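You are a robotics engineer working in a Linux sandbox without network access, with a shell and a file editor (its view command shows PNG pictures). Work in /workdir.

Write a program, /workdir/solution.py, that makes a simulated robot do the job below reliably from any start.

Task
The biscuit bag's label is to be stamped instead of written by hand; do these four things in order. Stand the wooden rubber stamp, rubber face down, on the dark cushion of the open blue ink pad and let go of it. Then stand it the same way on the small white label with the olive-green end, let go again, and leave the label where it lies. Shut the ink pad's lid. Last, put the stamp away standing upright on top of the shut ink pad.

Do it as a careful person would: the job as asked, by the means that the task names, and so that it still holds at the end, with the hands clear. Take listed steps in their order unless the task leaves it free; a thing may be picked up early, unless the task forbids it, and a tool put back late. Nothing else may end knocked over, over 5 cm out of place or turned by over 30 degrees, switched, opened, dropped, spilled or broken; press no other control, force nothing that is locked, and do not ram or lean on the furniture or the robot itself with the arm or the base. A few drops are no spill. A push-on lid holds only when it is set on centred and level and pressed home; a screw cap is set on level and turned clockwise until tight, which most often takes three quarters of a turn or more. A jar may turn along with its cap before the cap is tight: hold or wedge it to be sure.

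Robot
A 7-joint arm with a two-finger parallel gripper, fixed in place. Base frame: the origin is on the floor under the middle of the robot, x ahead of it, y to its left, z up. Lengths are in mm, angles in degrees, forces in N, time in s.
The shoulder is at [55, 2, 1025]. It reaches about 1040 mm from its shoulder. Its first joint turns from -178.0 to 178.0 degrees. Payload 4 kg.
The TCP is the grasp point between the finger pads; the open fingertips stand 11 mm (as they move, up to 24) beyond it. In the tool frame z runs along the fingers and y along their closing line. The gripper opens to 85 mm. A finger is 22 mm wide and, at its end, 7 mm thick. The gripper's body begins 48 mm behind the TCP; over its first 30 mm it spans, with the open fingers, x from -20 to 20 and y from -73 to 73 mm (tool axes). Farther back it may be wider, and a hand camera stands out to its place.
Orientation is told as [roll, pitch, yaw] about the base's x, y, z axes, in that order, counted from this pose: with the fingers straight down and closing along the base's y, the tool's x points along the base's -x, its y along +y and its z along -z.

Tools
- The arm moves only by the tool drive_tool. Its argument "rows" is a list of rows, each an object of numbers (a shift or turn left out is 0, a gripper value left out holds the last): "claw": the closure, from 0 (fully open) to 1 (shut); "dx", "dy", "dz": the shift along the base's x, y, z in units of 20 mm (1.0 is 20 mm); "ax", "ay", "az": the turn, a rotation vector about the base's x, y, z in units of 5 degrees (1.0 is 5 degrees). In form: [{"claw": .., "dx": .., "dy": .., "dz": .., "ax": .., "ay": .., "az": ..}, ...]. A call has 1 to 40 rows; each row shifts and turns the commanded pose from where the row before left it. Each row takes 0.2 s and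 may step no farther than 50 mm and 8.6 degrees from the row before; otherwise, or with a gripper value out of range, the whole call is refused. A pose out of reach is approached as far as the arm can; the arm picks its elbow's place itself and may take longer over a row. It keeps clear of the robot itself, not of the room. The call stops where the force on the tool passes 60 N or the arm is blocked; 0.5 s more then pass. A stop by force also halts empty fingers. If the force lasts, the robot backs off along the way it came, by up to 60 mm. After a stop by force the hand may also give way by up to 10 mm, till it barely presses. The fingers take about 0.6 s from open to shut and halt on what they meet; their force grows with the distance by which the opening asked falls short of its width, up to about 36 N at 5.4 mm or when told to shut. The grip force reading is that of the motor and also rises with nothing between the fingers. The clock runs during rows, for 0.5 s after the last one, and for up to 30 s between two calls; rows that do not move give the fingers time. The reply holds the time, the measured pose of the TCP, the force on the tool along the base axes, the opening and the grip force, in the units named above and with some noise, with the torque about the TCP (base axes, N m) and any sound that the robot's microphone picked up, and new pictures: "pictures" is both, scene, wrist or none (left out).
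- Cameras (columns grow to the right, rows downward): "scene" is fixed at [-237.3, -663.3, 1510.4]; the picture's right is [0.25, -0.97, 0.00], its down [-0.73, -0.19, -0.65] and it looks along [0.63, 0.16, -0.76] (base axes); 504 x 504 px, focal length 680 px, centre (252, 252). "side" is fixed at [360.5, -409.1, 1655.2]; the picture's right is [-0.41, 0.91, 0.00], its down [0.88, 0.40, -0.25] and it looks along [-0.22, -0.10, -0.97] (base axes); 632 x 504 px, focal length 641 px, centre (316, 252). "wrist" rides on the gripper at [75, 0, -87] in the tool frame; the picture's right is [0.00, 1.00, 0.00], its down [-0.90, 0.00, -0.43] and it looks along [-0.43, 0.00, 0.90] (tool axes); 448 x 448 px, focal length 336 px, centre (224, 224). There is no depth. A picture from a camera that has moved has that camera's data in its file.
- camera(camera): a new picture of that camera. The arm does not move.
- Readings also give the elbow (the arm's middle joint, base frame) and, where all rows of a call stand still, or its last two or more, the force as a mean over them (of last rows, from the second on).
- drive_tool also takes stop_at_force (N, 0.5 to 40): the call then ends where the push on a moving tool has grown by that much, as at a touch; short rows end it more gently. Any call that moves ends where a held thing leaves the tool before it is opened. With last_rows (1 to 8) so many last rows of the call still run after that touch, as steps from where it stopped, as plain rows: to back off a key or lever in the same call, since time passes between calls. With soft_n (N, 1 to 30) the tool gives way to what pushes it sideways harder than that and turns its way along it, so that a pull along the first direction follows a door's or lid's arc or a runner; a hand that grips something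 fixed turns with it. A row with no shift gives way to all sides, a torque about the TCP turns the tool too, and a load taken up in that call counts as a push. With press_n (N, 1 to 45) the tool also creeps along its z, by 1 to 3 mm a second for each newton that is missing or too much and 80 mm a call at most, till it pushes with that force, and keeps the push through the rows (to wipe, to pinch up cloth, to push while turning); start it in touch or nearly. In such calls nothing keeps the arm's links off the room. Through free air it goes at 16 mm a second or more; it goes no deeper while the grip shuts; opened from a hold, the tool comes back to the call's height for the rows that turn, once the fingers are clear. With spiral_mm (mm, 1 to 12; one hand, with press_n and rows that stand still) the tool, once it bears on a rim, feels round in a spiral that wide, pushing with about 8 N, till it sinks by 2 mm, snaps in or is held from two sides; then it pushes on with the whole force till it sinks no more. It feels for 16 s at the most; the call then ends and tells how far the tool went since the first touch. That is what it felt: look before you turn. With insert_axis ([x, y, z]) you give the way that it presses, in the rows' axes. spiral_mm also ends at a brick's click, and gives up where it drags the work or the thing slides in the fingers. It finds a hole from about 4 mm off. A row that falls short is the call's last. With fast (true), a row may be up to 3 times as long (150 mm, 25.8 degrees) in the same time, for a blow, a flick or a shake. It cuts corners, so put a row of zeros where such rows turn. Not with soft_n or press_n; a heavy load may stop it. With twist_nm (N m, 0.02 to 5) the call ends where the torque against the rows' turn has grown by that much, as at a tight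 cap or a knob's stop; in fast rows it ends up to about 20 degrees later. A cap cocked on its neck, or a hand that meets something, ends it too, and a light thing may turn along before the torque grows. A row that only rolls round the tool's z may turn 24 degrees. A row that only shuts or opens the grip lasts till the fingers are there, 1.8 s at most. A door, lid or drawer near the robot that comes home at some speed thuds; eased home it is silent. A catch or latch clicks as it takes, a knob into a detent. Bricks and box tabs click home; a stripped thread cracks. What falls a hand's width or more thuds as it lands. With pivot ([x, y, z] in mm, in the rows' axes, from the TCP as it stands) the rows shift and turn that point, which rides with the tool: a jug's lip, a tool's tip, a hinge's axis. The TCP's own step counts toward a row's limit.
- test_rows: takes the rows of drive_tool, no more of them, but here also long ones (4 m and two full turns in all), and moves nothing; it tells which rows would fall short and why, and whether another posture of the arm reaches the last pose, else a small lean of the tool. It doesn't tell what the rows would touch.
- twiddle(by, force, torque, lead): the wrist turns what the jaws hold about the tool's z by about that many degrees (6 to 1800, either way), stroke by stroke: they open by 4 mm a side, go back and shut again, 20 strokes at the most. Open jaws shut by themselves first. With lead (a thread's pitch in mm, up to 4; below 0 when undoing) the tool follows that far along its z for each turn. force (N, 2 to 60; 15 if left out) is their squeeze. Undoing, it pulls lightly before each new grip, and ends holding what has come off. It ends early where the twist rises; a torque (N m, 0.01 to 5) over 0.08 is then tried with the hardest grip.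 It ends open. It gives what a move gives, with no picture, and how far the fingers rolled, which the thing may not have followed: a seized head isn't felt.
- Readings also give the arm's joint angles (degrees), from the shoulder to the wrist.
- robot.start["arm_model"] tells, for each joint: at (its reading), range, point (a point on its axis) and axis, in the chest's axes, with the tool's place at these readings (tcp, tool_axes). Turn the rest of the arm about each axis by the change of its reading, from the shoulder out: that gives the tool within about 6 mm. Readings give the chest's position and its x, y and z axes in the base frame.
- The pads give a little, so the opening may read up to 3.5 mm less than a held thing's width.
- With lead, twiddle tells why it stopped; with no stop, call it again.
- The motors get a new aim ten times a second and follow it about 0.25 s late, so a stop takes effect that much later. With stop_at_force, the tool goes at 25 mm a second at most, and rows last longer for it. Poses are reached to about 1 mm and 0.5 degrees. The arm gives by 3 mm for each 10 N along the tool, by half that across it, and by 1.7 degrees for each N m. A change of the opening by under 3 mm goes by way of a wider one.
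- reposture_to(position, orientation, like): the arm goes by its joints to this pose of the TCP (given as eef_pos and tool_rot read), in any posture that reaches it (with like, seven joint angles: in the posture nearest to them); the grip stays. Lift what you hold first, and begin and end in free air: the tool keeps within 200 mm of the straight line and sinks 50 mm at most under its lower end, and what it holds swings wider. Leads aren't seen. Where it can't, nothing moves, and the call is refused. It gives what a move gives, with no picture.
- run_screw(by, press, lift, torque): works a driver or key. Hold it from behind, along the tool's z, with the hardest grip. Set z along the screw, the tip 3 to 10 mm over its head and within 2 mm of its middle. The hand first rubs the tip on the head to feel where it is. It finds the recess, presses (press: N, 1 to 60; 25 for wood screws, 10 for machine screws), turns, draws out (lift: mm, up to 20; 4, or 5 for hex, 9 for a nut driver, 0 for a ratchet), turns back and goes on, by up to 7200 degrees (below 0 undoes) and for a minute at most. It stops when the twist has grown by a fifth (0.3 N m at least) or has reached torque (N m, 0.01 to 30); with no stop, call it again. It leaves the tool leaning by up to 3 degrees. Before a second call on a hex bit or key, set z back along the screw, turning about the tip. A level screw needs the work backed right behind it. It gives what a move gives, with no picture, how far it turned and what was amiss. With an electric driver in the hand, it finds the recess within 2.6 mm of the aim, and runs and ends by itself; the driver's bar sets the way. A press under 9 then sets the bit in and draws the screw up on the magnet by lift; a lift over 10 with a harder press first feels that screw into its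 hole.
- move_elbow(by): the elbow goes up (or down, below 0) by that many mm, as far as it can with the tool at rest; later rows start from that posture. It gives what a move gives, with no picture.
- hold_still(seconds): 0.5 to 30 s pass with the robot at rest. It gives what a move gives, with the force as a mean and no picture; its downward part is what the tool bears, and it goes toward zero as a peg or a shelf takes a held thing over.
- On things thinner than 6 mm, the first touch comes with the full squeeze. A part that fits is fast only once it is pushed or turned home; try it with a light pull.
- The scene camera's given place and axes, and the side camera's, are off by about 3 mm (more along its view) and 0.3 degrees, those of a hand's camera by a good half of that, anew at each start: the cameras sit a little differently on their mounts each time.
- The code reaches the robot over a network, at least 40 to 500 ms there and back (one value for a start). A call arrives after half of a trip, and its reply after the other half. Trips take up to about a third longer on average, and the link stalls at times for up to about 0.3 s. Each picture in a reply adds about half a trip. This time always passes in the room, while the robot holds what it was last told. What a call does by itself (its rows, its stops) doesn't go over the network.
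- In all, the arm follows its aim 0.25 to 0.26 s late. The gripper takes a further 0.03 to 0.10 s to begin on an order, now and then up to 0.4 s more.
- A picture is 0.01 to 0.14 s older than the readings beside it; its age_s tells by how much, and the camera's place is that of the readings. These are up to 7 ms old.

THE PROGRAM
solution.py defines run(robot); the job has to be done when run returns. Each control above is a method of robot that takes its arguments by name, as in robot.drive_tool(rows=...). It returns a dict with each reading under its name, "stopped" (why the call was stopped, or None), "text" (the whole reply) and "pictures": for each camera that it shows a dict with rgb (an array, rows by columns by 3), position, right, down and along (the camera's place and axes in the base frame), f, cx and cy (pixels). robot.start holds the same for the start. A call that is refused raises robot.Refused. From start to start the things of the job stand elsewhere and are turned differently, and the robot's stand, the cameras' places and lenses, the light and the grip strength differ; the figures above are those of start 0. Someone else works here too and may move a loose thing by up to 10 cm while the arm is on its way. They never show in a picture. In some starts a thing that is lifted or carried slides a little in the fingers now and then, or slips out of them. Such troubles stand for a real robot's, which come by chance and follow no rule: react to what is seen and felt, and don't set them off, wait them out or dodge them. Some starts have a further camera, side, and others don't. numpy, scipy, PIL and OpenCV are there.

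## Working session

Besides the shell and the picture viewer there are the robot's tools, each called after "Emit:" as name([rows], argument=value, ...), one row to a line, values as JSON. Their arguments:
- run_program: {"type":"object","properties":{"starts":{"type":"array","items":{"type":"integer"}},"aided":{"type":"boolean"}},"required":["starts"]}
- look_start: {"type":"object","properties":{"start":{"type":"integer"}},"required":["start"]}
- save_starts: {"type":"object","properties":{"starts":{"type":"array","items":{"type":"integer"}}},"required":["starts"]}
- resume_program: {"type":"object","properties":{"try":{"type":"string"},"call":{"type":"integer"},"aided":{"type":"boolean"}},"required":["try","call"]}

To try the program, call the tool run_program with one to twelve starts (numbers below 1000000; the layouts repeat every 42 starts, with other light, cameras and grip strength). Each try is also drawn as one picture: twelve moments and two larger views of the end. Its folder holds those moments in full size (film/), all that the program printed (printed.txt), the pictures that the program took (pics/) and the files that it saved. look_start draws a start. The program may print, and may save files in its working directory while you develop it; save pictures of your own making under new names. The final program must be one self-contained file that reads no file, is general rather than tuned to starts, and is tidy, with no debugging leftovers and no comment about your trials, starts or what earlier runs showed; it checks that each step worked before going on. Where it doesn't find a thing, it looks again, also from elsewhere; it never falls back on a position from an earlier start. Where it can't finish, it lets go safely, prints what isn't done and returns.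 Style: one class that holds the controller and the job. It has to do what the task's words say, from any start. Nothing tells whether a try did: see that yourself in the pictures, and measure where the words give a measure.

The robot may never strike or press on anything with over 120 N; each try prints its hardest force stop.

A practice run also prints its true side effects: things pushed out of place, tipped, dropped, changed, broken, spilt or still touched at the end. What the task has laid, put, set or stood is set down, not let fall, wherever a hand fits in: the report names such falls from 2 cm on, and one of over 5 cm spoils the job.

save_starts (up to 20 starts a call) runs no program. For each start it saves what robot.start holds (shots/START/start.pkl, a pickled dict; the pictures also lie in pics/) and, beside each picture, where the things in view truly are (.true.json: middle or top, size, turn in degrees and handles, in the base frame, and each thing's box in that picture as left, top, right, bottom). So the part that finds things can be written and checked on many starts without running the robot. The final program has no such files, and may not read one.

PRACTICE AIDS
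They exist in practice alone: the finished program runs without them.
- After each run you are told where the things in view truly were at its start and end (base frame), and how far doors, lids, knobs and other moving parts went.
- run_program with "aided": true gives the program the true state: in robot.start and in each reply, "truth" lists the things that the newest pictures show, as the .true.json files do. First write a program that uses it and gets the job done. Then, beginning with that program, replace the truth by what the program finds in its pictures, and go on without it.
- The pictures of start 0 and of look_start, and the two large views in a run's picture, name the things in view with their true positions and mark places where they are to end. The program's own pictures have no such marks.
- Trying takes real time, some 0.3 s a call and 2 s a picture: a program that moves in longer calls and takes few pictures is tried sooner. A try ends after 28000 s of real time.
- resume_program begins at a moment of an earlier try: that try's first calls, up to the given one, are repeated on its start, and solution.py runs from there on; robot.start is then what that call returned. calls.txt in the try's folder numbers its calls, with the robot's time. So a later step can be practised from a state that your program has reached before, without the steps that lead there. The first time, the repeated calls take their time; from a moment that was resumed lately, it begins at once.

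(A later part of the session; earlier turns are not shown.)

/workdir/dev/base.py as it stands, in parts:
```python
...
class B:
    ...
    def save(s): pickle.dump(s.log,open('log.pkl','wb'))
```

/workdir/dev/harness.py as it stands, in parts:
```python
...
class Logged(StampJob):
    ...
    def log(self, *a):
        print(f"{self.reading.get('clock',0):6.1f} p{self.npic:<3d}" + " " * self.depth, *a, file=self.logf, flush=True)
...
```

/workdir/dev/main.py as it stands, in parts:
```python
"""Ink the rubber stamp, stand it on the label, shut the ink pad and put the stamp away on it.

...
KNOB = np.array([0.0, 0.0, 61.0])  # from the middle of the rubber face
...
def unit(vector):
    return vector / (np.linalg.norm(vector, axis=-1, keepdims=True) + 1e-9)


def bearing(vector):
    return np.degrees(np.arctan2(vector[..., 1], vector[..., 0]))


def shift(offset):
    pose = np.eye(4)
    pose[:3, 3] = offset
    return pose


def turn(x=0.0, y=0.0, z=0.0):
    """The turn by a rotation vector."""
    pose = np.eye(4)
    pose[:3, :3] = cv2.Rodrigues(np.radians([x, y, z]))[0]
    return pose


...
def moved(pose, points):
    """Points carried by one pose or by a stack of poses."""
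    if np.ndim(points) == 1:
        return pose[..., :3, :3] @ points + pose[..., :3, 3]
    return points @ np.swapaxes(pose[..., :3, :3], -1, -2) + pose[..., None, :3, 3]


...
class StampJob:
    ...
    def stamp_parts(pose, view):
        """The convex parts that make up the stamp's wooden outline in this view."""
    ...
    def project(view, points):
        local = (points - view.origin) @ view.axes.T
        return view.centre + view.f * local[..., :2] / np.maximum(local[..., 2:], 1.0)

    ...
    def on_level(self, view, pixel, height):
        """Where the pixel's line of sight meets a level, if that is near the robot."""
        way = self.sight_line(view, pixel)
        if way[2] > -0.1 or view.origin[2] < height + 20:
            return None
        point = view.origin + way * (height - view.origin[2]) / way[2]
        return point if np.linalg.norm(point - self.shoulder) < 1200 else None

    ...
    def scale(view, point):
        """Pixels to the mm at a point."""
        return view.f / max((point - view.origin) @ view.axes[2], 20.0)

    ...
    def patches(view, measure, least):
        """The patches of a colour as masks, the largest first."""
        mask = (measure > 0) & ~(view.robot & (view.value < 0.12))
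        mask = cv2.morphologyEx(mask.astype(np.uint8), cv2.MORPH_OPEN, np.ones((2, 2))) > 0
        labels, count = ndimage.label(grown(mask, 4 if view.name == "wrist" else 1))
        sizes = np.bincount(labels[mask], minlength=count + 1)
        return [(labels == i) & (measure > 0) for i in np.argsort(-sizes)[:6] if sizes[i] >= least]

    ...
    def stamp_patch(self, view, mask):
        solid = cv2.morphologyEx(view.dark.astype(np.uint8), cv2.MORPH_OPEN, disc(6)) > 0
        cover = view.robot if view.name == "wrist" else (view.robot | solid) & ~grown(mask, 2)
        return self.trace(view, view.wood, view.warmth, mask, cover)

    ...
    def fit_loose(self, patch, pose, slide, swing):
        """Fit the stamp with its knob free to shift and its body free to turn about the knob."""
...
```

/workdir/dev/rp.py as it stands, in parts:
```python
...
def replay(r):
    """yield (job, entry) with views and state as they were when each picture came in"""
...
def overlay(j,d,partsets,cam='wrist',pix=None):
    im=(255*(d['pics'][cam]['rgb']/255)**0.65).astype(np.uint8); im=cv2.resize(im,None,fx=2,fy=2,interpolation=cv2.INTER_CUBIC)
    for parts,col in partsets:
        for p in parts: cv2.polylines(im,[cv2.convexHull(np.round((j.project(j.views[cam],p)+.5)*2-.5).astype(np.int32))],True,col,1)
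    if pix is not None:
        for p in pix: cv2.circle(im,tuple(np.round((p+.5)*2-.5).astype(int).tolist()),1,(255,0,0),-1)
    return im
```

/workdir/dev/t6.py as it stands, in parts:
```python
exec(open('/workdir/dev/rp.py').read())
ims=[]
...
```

```bash
cd /workdir; grep -n "left\|transfer lid" runs/025_start842/log.txt | head; awk '/>transfer lid/{f=1} f' runs/025_start842/log.txt | cut -c1-230 | head -60
```

```text
146: 153.9 p33  >transfer lid
147: 153.9 p33   >plan_transfer lid
166: 182.4 p38    drive n=31 op=None  -> [ 219.5 -565.4  859.3] z[ 0.19  0.   -0.98] roll 61 off 94.8/23.6 w=0.2 g=20.9 F=[-0.3, 0.4, 0.1] j=[-99, 52, -40, 73, 23, 61, 44] STOP in row 24: the held thing left the tool; the command
182: 199.4 p45  >transfer lid
 153.9 p33  >transfer lid
 153.9 p33   >plan_transfer lid
 153.9 p33   <plan_transfer {'attitude': [[-1.0, 0.0, 0.0], [-0.0, -0.21, -0.98]], 'depth': array([1.]), 'skew': np.int64(180)} 3.1s
 153.9 p33   >pick
 163.2 p34    drive n=20 op=58.0  -> [ 2.00e-01 -7.13e+02  8.74e+02] z[ 0.   -0.21 -0.98] roll 5 off 2.3/0.2 w=58.3 g=0.1 F=[-0.2, 0.0, -0.3] j=[-102, 57, -17, 49, 15, 64, -2] 
 163.2 p34      loose 0.99
 163.2 p34      spot stamp ['wrist'] [(0.99, 1.0, [-7, -721, 753])]
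 163.2 p34    see stamp True [  -6.9 -720.8  752.6] yaw 10.6 tilt 4.4 ERR [-0.1  4.2  0.5] 0.6 truetilt 4 
 167.4 p35    drive n=10 op=None {'stop_at_force': 6} -> [  -4.2 -717.3  814.3] z[ 0.   -0.21 -0.98] roll 6 off 2.4/0.3 w=58.3 g=0.1 F=[-0.5, -0.5, 0.8] j=[-102, 61, -16, 51, 16, 57, -2] 
 167.4 p35      loose 0.98
 167.4 p35      spot stamp ['wrist'] [(0.98, 1.0, [-7, -721, 753])]
 167.4 p35    see stamp True [  -6.5 -720.9  752.8] yaw 10.8 tilt 4.6 ERR [0.2 4.6 0.7] 0.8 truetilt 4 
 169.2 p35    drive n=1 op=None {'stop_at_force': 6} -> [  -1.9 -718.5  815.4] z[ 0.   -0.21 -0.98] roll 5 off 2.2/0.3 w=58.3 g=0.0 F=[-0.2, 0.2, -0.3] j=[-102, 61, -16, 51, 16, 57, -2] 
 170.8 p35    drive n=2 op=38.0  -> [  -1.9 -718.4  815.3] z[ 0.   -0.21 -0.98] roll 5 off 2.2/0.3 w=38.4 g=0.0 F=[0.2, -0.3, 0.7] j=[-102, 61, -16, 51, 16, 57, -2] 
 172.4 p35    drive n=2 op=0  -> [  -1.9 -718.4  815.4] z[ 0.   -0.21 -0.98] roll 5 off 2.2/0.3 w=30.9 g=28.2 F=[0.3, -0.3, 0.5] j=[-102, 61, -16, 51, 16, 57, -2] 
 174.5 p36    drive n=5 op=None  -> [  -1.6 -719.4  838.6] z[ 0.   -0.21 -0.98] roll 5 off 1.2/0.3 w=30.9 g=28.0 F=[-0.7, 0.3, -0.7] j=[-101, 60, -16, 49, 15, 60, -1] 
 174.5 p36      loose 0.98
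 174.5 p36    held True [  -6.3 -722.4  777.1] yaw 11.1 tilt 5.0 ERR [-0.2  4.1  2. ] 1.1 truetilt 5 knob [ 0.5 -0.1  0.8]
 174.5 p36   <pick True 2.2s
 174.5 p36   >place lid 180
 182.4 p38    drive n=31 op=None  -> [ 219.5 -565.4  859.3] z[ 0.19  0.   -0.98] roll 61 off 94.8/23.6 w=0.2 g=20.9 F=[-0.3, 0.4, 0.1] j=[-99, 52, -40, 73, 23, 61, 44] STOP in row 24: the held thing left the tool; the command
 182.4 p38   <place False 2.0s
 184.9 p39   drive n=5 op=None  -> [ 206.9 -565.2  918.1] z[ 0.19 -0.   -0.98] roll 62 off 1.2/0.3 w=0.2 g=20.7 F=[1.1, -0.3, 0.2] j=[-100, 48, -41, 69, 20, 68, 46] 
 184.9 p39   >find stamp
 184.9 p41      spot stamp ['scene', 'wrist', 'side'] [(0.82, 1.0, [138, -545, 782])]
 192.3 p42    drive n=9 op=85.0  -> [  96.1 -511.3  951.1] z[ 0.3  -0.27 -0.91] roll 57 off 1.7/0.5 w=85.1 g=0.1 F=[0.6, 0.8, 0.8] j=[-129, 32, -48, 98, 8, 42, 44] 
 192.3 p42      loose 0.82
 192.3 p42      loose 0.87
 192.3 p42      spot stamp ['wrist'] [(0.87, 1.0, [140, -542, 762])]
 192.3 p42    see stamp True [ 140.4 -541.8  762.3] yaw -137.3 tilt 92.9 ERR [-3.1  2.8 -5.7] -0.3 truetilt 89 
 192.3 p42   >find pad
 192.3 p44      spot pad ['scene', 'wrist', 'side'] [(0.99, 0.74, [340, -537, 752]), (0.97, 1.0, [342, -530, 752]), (0.98, 0.31, [338, -538, 752])]
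 199.4 p45    drive n=10 op=85.0  -> [ 289.5 -517.8  921.1] z[ 0.38 -0.14 -0.91] roll 56 off 1.3/0.6 w=85.1 g=0.1 F=[0.4, -0.8, 0.4] j=[-104, 41, -46, 90, 15, 43, 40] 
 199.4 p45      spot pad ['wrist'] [(0.99, 1.0, [338, -538, 752])]
 199.4 p45    see pad True [ 338.3 -538.3  752.3] yaw -73.5 tilt 0.0 ERR [-2.7  0.7  2.3] 0.5 truetilt 0 lid 1
 199.4 p45  <transfer False 14.4s
 199.4 p45  >transfer lid
 199.4 p45   >plan_raising
 199.4 p45   <plan_raising None 0.7s
 199.4 p45   >look_round
 205.5 p46    drive n=18 op=85.0  -> [ 242.5 -482.2  976.8] z[-0.43 -0.25 -0.87] roll 81 off 2.2/0.5 w=85.1 g=0.1 F=[-0.2, 0.8, -0.1] j=[-73, 38, -36, 81, 50, 83, 57] 
 213.4 p47    drive n=27 op=85.0  -> [  85.  -449.2  986. ] z[ 0.33 -0.57 -0.75] roll 44 off 2.6/0.3 w=85.1 g=0.1 F=[0.2, 0.1, -0.9] j=[-159, 20, -66, 125, -29, 15, 66] 
 222.2 p48    drive n=32 op=85.0  -> [  18.8 -522.2  977.7] z[ 0.49 -0.08 -0.87] roll -79 off 3.1/0.2 w=85.1 g=0.1 F=[-0.4, -0.8, -0.4] j=[-108, 35, 6, 78, -33, 77, -66] 
 222.2 p48   >look_round
 226.4 p49    drive n=11 op=85.0  -> [ 218.2 -560.   978. ] z[ 0.49  0.09 -0.87] roll -81 off 2.1/0.6 w=85.1 g=0.0 F=[0.1, 0.1, -0.7] j=[-89, 43, 0, 63, -30, 81, -74] 
 234.1 p50    drive n=27 op=85.0  -> [ 317.9 -433.   987.1] z[ 0.11 -0.64 -0.76] roll -35 off 2.6/0.5 w=85.1 g=0.1 F=[0.1, -0.6, 0.6] j=[-37, 13, 12, 120, 58, 22, -83] 
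 243.7 p51    drive n=32 op=85.0  -> [ 414.1 -444.2  978.5] z[-0.32 -0.38 -0.87] roll 85 off 2.6/0.3 w=85.1 g=0.0 F=[0.2, -0.1, -0.2] j=[-54, 44, -36, 70, 53, 86, 63] 
 243.7 p51   >plan_raising
 243.7 p51   <plan_raising None 0.6s
 243.7 p51  >withdraw
 246.2 p51   drive n=4 op=None  -> [ 431.4 -420.2 1030.7] z[-0.32 -0.38 -0.87] roll 82 off 4.5/0.3 w=85.1 g=0.2 F=[0.5, 0.1, 0.4] j=[-50, 42, -38, 64, 52, 94, 65] 
 246.2 p51  cpu 76
```

View /workdir/runs/025_start842/film.png

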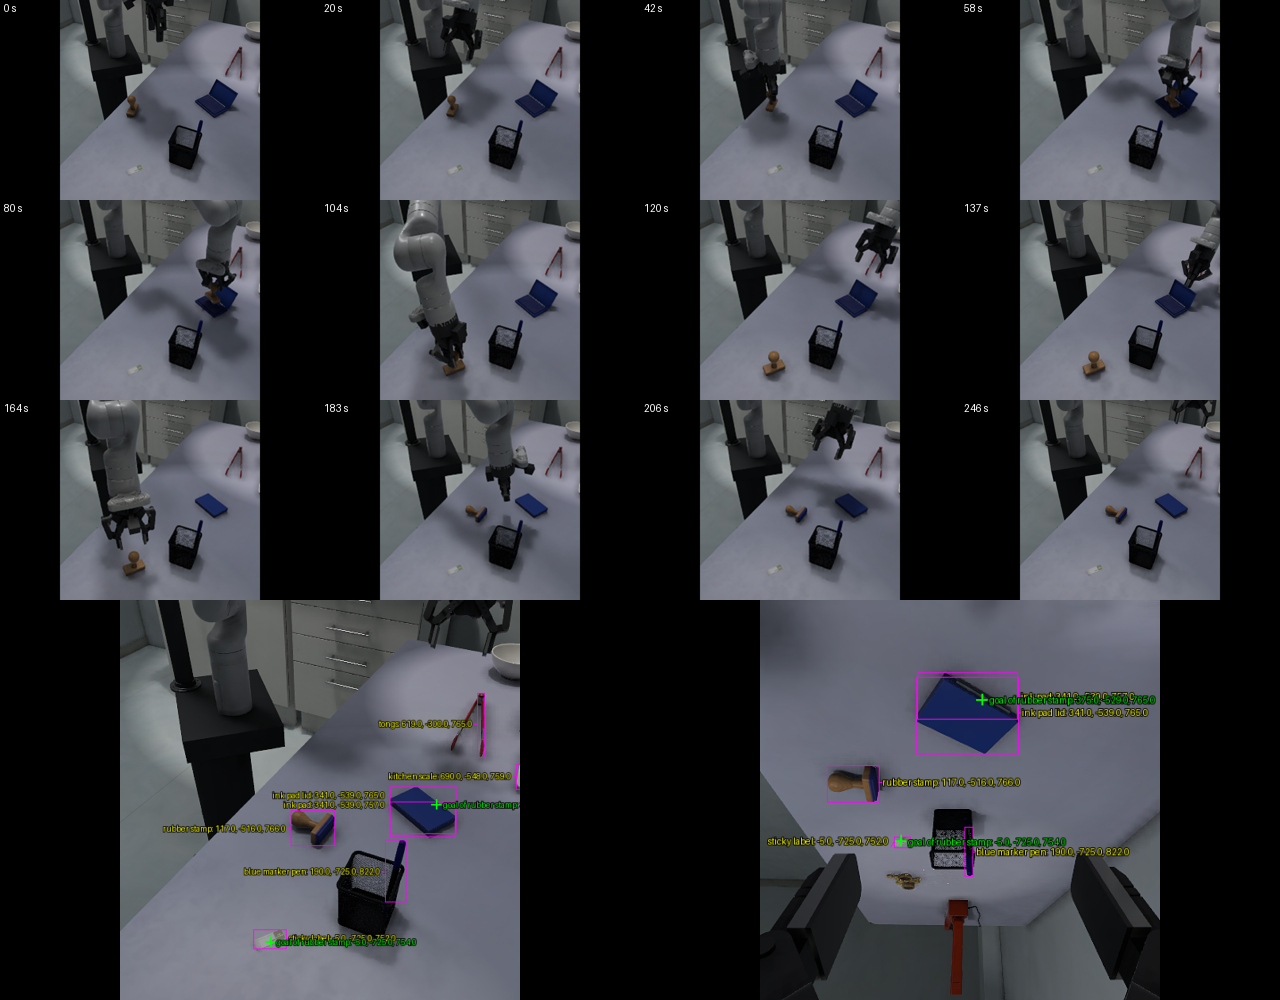

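```bash
cd /workdir; awk '/>transfer cushion/{f=1} f' runs/025_start850/log.txt | grep -v "loose" | cut -c1-215 | head -70
```

```text
  47.9 p7   >transfer cushion
  47.9 p7    >plan_transfer cushion
  47.9 p7    <plan_transfer {'attitude': [[0.0, -1.0, 0.0], [0.0, 0.0, -1.0]], 'depth': array([1.]), 'skew': np.int64(0)} 4.0s
  47.9 p7    >pick
  57.0 p8     drive n=15 op=58.0  -> [ 379.1 -356.9  874.6] z[ 0.  0. -1.] roll 48 off 1.1/0.2 w=58.2 g=0.1 F=[0.3, -1.0, 1.4] j=[-77, 43, -48, 93, 35, 60, 19] 
  57.0 p8       spot stamp ['wrist'] [(0.97, 1.0, [382, -355, 752])]
  57.0 p8     see stamp True [ 382.2 -354.9  751.5] yaw 63.7 tilt 0.4 ERR [1.4 1.  1.5] -0.3 truetilt 0 
  61.1 p9     drive n=11 op=None {'stop_at_force': 6} -> [ 382.7 -354.6  814.2] z[ 0.  0. -1.] roll 47 off 0.9/0.2 w=58.2 g=0.1 F=[-0.5, 0.5, 0.4] j=[-74, 47, -43, 97, 39, 52, 15] 
  61.1 p9       spot stamp ['wrist'] [(0.95, 1.0, [382, -354, 752])]
  61.1 p9     see stamp True [ 381.7 -354.5  751.5] yaw 61.4 tilt 0.7 ERR [1.  1.2 1.5] -2.6 truetilt 0 
  62.9 p9     drive n=1 op=None {'stop_at_force': 6} -> [ 382.6 -355.   813.5] z[ 0.  0. -1.] roll 47 off 1.1/0.2 w=58.2 g=0.0 F=[0.2, -1.4, 0.2] j=[-74, 47, -43, 97, 39, 52, 15] 
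  64.5 p9     drive n=2 op=38.0  -> [ 382.6 -355.   813.5] z[ 0.  0. -1.] roll 47 off 1.1/0.2 w=37.8 g=0.1 F=[0.0, 0.3, -0.6] j=[-74, 47, -43, 97, 39, 52, 15] 
  66.1 p9     drive n=2 op=0  -> [ 382.6 -355.   813.6] z[ 0.  0. -1.] roll 47 off 1.1/0.2 w=30.7 g=43.1 F=[0.2, 0.4, 0.5] j=[-74, 47, -43, 97, 39, 52, 15] 
  68.1 p10    drive n=5 op=None  -> [ 382.2 -354.9  838. ] z[ 0.  0. -1.] roll 47 off 1.3/0.2 w=30.7 g=44.0 F=[-0.2, 0.2, -0.5] j=[-75, 46, -45, 96, 38, 55, 16] 
  68.1 p10    held True [ 380.4 -353.2  776.4] yaw 63.9 tilt 1.7 ERR [0.5 1.4 2.4] -0.1 truetilt 0 knob [-0.1 -1.1  0.6]
  68.1 p10   <pick True 1.5s
  68.1 p10   >place cushion 0
  75.1 p12    drive n=29 op=None  -> [ 578.2 -226.   865.3] z[ 0.02 -0.   -1.  ] roll 24 off 113.8/1.0 w=0.1 g=32.9 F=[-0.2, 0.7, 0.4] j=[-46, 51, -44, 76, 36, 66, 0] STOP in row 21: the held thing left the tool; th
  75.1 p12   <place False 2.0s
  77.7 p13   drive n=5 op=None  -> [ 575.9 -227.2  926.3] z[ 0.02 -0.   -1.  ] roll 24 off 2.1/0.1 w=0.1 g=33.2 F=[-0.6, -0.2, 0.9] j=[-46, 47, -45, 71, 32, 73, 3] 
  77.7 p13   >find stamp
  77.7 p15      spot stamp ['scene', 'wrist', 'side'] [(0.76, 1.0, [543, -227, 766])]
  85.8 p16    drive n=8 op=85.0  -> [ 488.4 -218.1  934.7] z[ 0.4  -0.07 -0.91] roll 22 off 2.2/0.2 w=84.7 g=0.1 F=[0.1, 0.3, 0.2] j=[-71, 27, -52, 112, 29, 30, -7] 
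  85.8 p16      spot stamp ['wrist'] [(0.93, 1.0, [547, -233, 764])]
  85.8 p16    see stamp True [ 546.6 -232.9  764.5] yaw -119.8 tilt 87.4 ERR [ 2.8 -1.5  0.3] 0.2 truetilt 89 
  85.8 p16   >find pad
  85.8 p18      spot pad ['scene', 'wrist', 'side'] [(0.99, 0.79, [662, -107, 752]), (0.95, 0.74, [658, -109, 752]), (0.95, 1.0, [655, -106, 752])]
  92.0 p19    drive n=9 op=85.0  -> [ 608.1 -116.6  919.8] z[ 0.4   0.06 -0.91] roll 27 off 1.3/0.5 w=84.7 g=0.0 F=[-0.4, 0.2, 0.0] j=[-50, 38, -51, 99, 36, 36, -5] 
  92.0 p19      spot pad ['wrist'] [(0.97, 1.0, [661, -108, 752])]
  92.0 p19    see pad True [ 661.  -108.3  751.6] yaw 65.7 tilt 0.0 ERR [ 2.  -0.3  1.6] -0.3 truetilt 0 lid 116
  92.0 p19  <transfer False 14.6s
  92.0 p19  >transfer cushion
  92.0 p19   >plan_raising
  92.0 p19   <plan_raising {'attitude': [[0.76, 0.64, 0.0], [0.41, -0.49, -0.77]], 'depth': 13, 'skew': 0} 1.9s
  92.0 p19   >pick
 102.9 p20    drive n=30 op=58.0  -> [ 463.  -167.4  823.5] z[ 0.42 -0.49 -0.77] roll 133 off 0.9/0.3 w=57.9 g=0.1 F=[-0.4, 0.8, -0.2] j=[-38, 46, -49, 138, 113, 65, 30] 
 102.9 p20      spot stamp ['wrist'] [(0.93, 0.99, [542, -227, 764])]
 102.9 p20    see stamp True [ 542.1 -227.4  764.5] yaw -120.1 tilt 87.6 ERR [-1.7  4.1  0.1] -0.1 truetilt 89 
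 107.3 p21    drive n=10 op=None {'stop_at_force': 6} -> [ 483.  -191.6  777.5] z[ 0.42 -0.49 -0.77] roll 137 off 1.6/0.2 w=57.9 g=0.0 F=[-0.2, 0.5, -0.1] j=[-39, 55, -44, 134, 122, 67, 29] 
 107.3 p21      spot stamp ['wrist'] []
 107.3 p21    see stamp False  
 109.6 p22    drive n=5 op=None  -> [ 457.1 -161.7  823.4] z[ 0.42 -0.49 -0.77] roll 132 off 2.1/0.2 w=57.9 g=0.2 F=[0.2, 0.0, -0.6] j=[-37, 46, -49, 139, 113, 66, 28] 
 109.6 p22   <pick False 2.9s
 109.6 p22   >find stamp
 109.6 p24      spot stamp ['scene', 'wrist', 'side'] [(0.93, 0.99, [542, -227, 765]), (0.74, 1.0, [547, -212, 782])]
 123.2 p25    drive n=23 op=85.0  -> [ 512.5 -274.8  933.8] z[ 0.21  0.35 -0.91] roll 104 off 2.2/0.3 w=84.8 g=0.0 F=[0.2, -0.7, 0.2] j=[-75, 56, -67, 76, 27, 72, 76] 
 123.2 p25      spot stamp ['wrist'] [(0.94, 1.0, [547, -230, 762])]
 123.2 p25    see stamp True [ 546.6 -229.6  762.1] yaw -119.3 tilt 85.1 ERR [ 2.7  1.5 -0.6] 0.7 truetilt 89 
 123.2 p25   >find pad
 123.2 p27      spot pad ['scene', 'wrist', 'side'] [(0.95, 0.97, [655, -106, 752]), (0.98, 0.23, [662, -104, 752]), (0.81, 0.18, [657, -111, 752])]
 131.0 p28    drive n=10 op=85.0  -> [ 643.  -159.5  919.9] z[ 0.07  0.4  -0.91] roll 106 off 2.0/0.2 w=84.8 g=0.1 F=[-0.3, -0.1, 0.4] j=[-48, 64, -65, 54, 31, 84, 83] 
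 131.0 p28      spot pad ['wrist'] [(0.98, 1.0, [661, -106, 752])]
 131.0 p28    see pad True [ 660.6 -105.7  751.6] yaw 65.7 tilt 0.0 ERR [1.6 2.3 1.6] -0.3 truetilt 0 lid 116
 131.0 p28  <transfer False 15.8s
 131.0 p28  >transfer cushion
 131.0 p28   >plan_raising
 131.0 p28   <plan_raising {'attitude': [[0.76, 0.65, 0.0], [0.42, -0.49, -0.77]], 'depth': 13, 'skew': 0} 1.9s
 131.0 p28   >pick
 139.1 p29    drive n=20 op=58.0  -> [ 461.8 -164.9  823.3] z[ 0.42 -0.49 -0.77] roll 133 off 1.4/0.2 w=57.8 g=0.1 F=[0.1, -0.3, -0.7] j=[-36, 45, -46, 138, 114, 62, 28] 
 139.1 p29      spot stamp ['wrist'] [(0.93, 0.99, [542, -227, 764])]
 139.1 p29    see stamp True [ 541.8 -227.5  764.5] yaw -120.2 tilt 87.6 ERR [-1.9  4.1  0.1] -0.2 truetilt 89 
 143.8 p30    drive n=10 op=None {'stop_at_force': 6} -> [ 483.1 -190.2  778.3] z[ 0.42 -0.49 -0.77] roll 137 off 1.5/0.2 w=57.8 g=0.1 F=[-0.3, 0.2, 0.2] j=[-37, 53, -41, 134, 123, 64, 27] 
 143.8 p30      spot stamp ['wrist'] []
 143.8 p30    see stamp False  
 146.1 p31    drive n=5 op=None  -> [ 458.2 -160.6  824.5] z[ 0.42 -0.49 -0.77] roll 132 off 1.7/0.2 w=57.8 g=0.1 F=[-0.2, -0.1, 0.1] j=[-35, 45, -46, 139, 114, 63, 27] 
 146.1 p31   <pick False 2.5s
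 146.1 p31   >find stamp
 146.1 p33      spot stamp ['scene', 'wrist', 'side'] [(0.93, 0.99, [542, -227, 765]), (0.74, 1.0, [543, -227, 766])]
 159.3 p34    drive n=23 op=85.0  -> [ 514.8 -273.8  935.2] z[ 0.21  0.35 -0.91] roll 104 off 2.2/0.3 w=85.0 g=0.1 F=[-0.4, 0.4, 0.3] j=[-73, 54, -63, 76, 23, 71, 78] 
 159.3 p34      spot stamp ['wrist'] [(0.93, 1.0, [547, -229, 762])]
```

```bash
cd /workdir; cat > dev/t16.py <<'EOF'
import sys
exec(open('/workdir/dev/rp.py').read())
ims=[]
for run,ns in (('runs/025_start850',(16,20,21)),('runs/025_start842',(42,))):
    for j,d,take in replay(run):
        if d['n'] in ns:
            take()
            t=d['truth'].get('rubber stamp')
            v=j.views['wrist']
            ims.append(overlay(j,d,[(j.stamp_parts(j.stamp,v),(0,255,0))] if j.stamp is not None else []))
            masks=j.patches(v,v.wood,60)
            for m in masks:
                p=j.stamp_patch(v,m); pl=p and j.on_level(v,p.middles[0],j.table+30)
                print(run,d['n'],m.sum(),p is not None,pl, None if pl is None else (m.sum()/j.scale(v,pl)**2, np.median(v.red[m]/(v.yellow-v.red/2)[m])))
            print(t)
im=np.vstack([np.hstack(ims[:2]),np.hstack(ims[2:4])])
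Image.fromarray(cv2.resize(im,None,fx=.7,fy=.7,interpolation=cv2.INTER_AREA)).save('/workdir/pics/a.png')
EOF
python dev/t16.py
```

```text
runs/025_start850 16 2667 True [ 510.10295279 -212.33273623  781.61426663] (np.float64(1652.982202318951), np.float32(0.6241653))
{'name': 'rubber stamp', 'centre': [510.0, -212.0, 766.0], 'size': [62.0, 32.0, 78.0], 'yaw': 60.0, 'tilt': 89, 'foot_top_z': [749.0, 782.0], 'handles': [[491.0, -201.0, 766.0]]}
runs/025_start850 20 6384 True [ 489.5258613  -183.27788845  781.61415523] (np.float64(1382.477650213756), np.float32(0.67524785))
runs/025_start850 20 560 True [ 472.88230272 -567.11590724  781.61415523] (np.float64(842.4953945147255), np.float32(0.40605807))
{'name': 'rubber stamp', 'centre': [510.0, -212.0, 766.0], 'size': [62.0, 32.0, 78.0], 'yaw': 60.0, 'tilt': 89, 'foot_top_z': [749.0, 782.0], 'handles': [[491.0, -201.0, 766.0]]}
runs/025_start850 21 8797 True None None
runs/025_start850 21 163 False None None
{'name': 'rubber stamp', 'centre': [510.0, -212.0, 766.0], 'size': [62.0, 32.0, 78.0], 'yaw': 60.0, 'tilt': 89, 'foot_top_z': [749.0, 782.0], 'handles': [[491.0, -201.0, 766.0]]}
runs/025_start842 42 2534 True [ 116.93745796 -517.14050021  782.34584116] (np.float64(1763.1720930773513), np.float32(0.6362189))
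{'name': 'rubber stamp', 'centre': [117.0, -516.0, 766.0], 'size': [62.0, 32.0, 78.0], 'yaw': -137.0, 'tilt': 89, 'foot_top_z': [749.0, 782.0], 'handles': [[102.0, -500.0, 766.0]]}
```

View /workdir/pics/a.png

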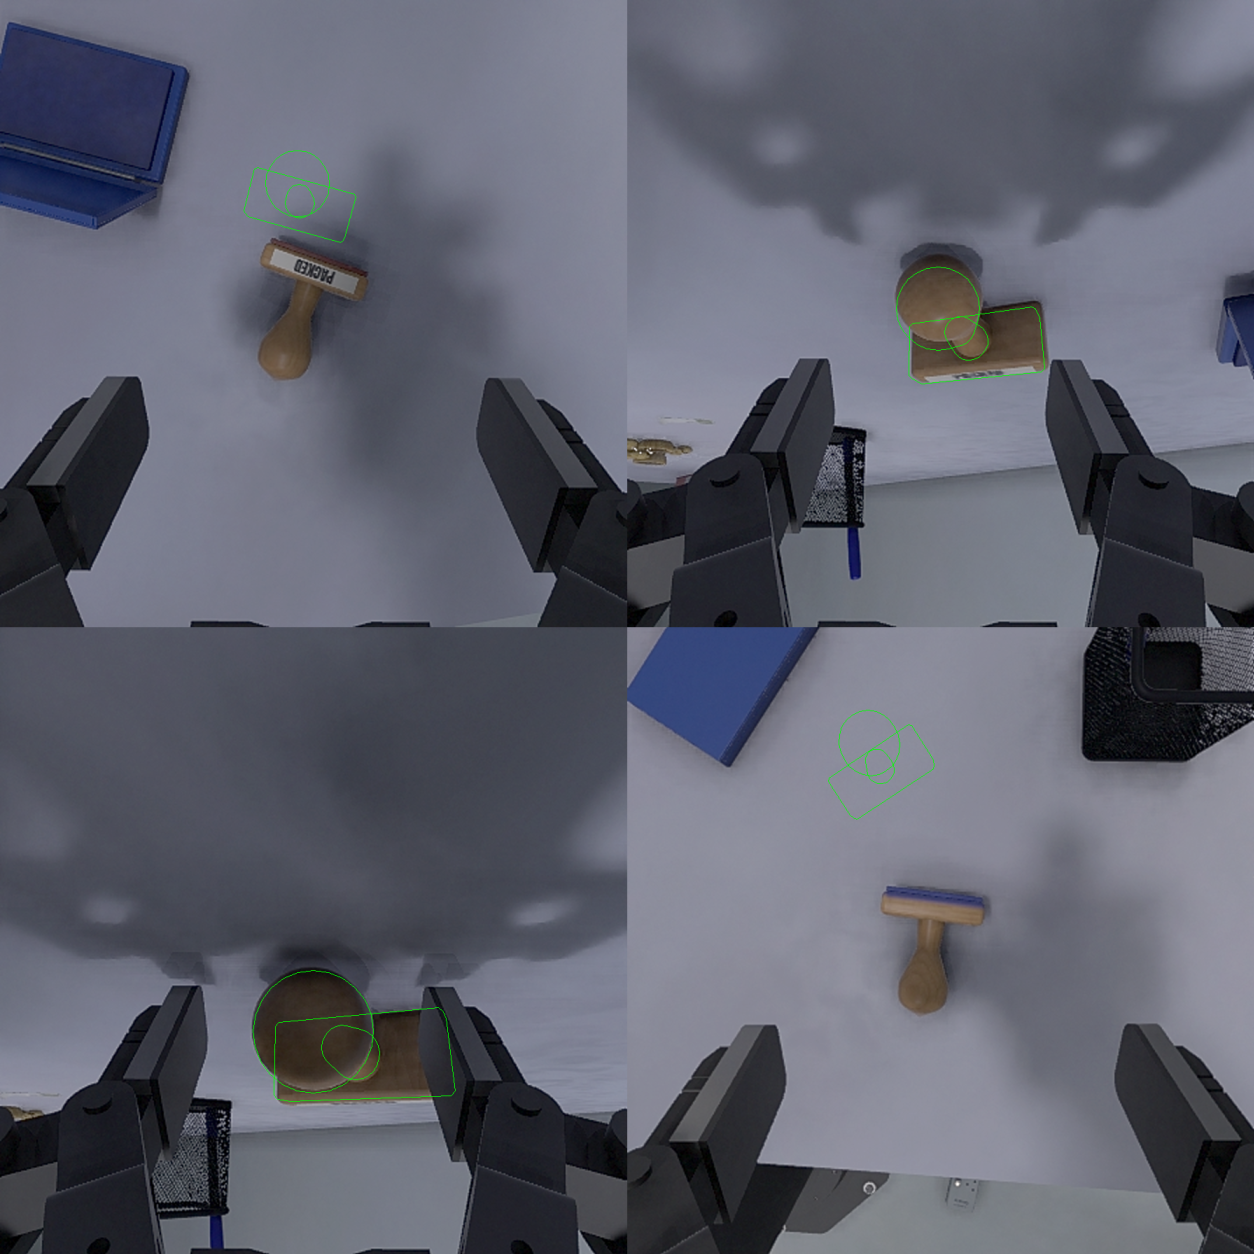

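```bash
cd /workdir; python - <<'EOF'
import glob,re
n=0
for f in sorted(glob.glob('runs/*/log.txt')):
    L=open(f).read().split('\n'); n+=1
    if any('inject' in l for l in L): continue
    for i,l in enumerate(L):
        if 'held thing left' in l:
            z=re.search(r'-> \[([^\]]*)\] z\[([^\]]*)\]',l); 
            nxt=next((m for m in L[i:] if 'see stamp True' in m),'')
            t=re.search(r'tilt ([\d.]+)',nxt)
            print(f[5:-8], z.group(1), '| z', z.group(2), '| row', re.search(r'row (\d+)',l).group(1), re.search(r'n=(\d+)',l).group(1), 'tilt', t and t.group(1))
print(n)
EOF
cat > dev/t17.py <<'EOF'
exec(open('/workdir/dev/rp.py').read())
ims=[]
for run,ns in (('runs/025_start850',(16,25)),('runs/025_start842',(42,46))):
    for j,d,take in replay(run):
        if d['n'] in ns:
            take()
            t=d['truth'].get('rubber stamp'); v=j.views['wrist']
            k=np.array(t['handles'][0]); c=np.array(t['centre']); ax=unit(k-c)
            pose=shift(c)@turn(z=bearing(ax)+90)@turn(x=89)@shift((0,0,-39))
            m=j.patches(v,v.wood,60)[0]; p=j.stamp_patch(v,m)
            s,best=j.fit_loose(p,pose,(15,15,0.3),(2,2,10))
            print(s, np.round(moved(best,KNOB),1), k)
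            im=overlay(j,d,[(j.stamp_parts(best,v),(0,255,0))],pix=p.pixels)
            x,y=(j.project(v,c)*2).astype(int); im=cv2.copyMakeBorder(im,150,150,150,150,0)[y+20:y+280,x+20:x+280]
            ims.append(cv2.resize(im,(520,520),interpolation=cv2.INTER_CUBIC))
Image.fromarray(np.vstack([np.hstack(ims[:2]),np.hstack(ims[2:4])])).save('/workdir/pics/a.png')
EOF
python dev/t17.py
```

```text
007_start4   58.  -465.5  825.7 | z -0.04 -0.15 -0.99 | row 1 15 tilt 0.0
008_start1  160.1 -610.6  839.9 | z  0.38 -0.44 -0.81 | row 26 38 tilt 0.0
008_start1  317.8 -739.9  849.2 | z  0.26 -0.52 -0.82 | row 21 20 tilt 0.0
009_start29  737.2 -324.6  848.7 | z  0.53 -0.03 -0.85 | row 19 22 tilt 0.0
010_start102  530.9 -409.4  851.3 | z  0.45 -0.01 -0.89 | row 22 30 tilt 0.8
010_start112  563.6 -450.2  846.8 | z  0.39 -0.06 -0.92 | row 23 30 tilt 0.5
011_start7  546.9 -306.9  855.9 | z  0.15  0.21 -0.97 | row 20 24 tilt 0.5
025_start842  219.5 -565.4  859.3 | z  0.19  0.   -0.98 | row 24 31 tilt 92.9
025_start850  578.2 -226.   865.3 | z  0.02 -0.   -1.   | row 21 29 tilt 87.4
83
0.9243986254295533 [ 493.8 -202.5  766.5] [ 491. -201.  766.]
0.9442679757435749 [ 493.6 -199.7  766.5] [ 491. -201.  766.]
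0.8400796284007963 [  99.9 -498.2  766.3] [ 102. -500.  766.]
0.7569037656903765 [  98.1 -502.5  766.4] [ 102. -500.  766.]
```

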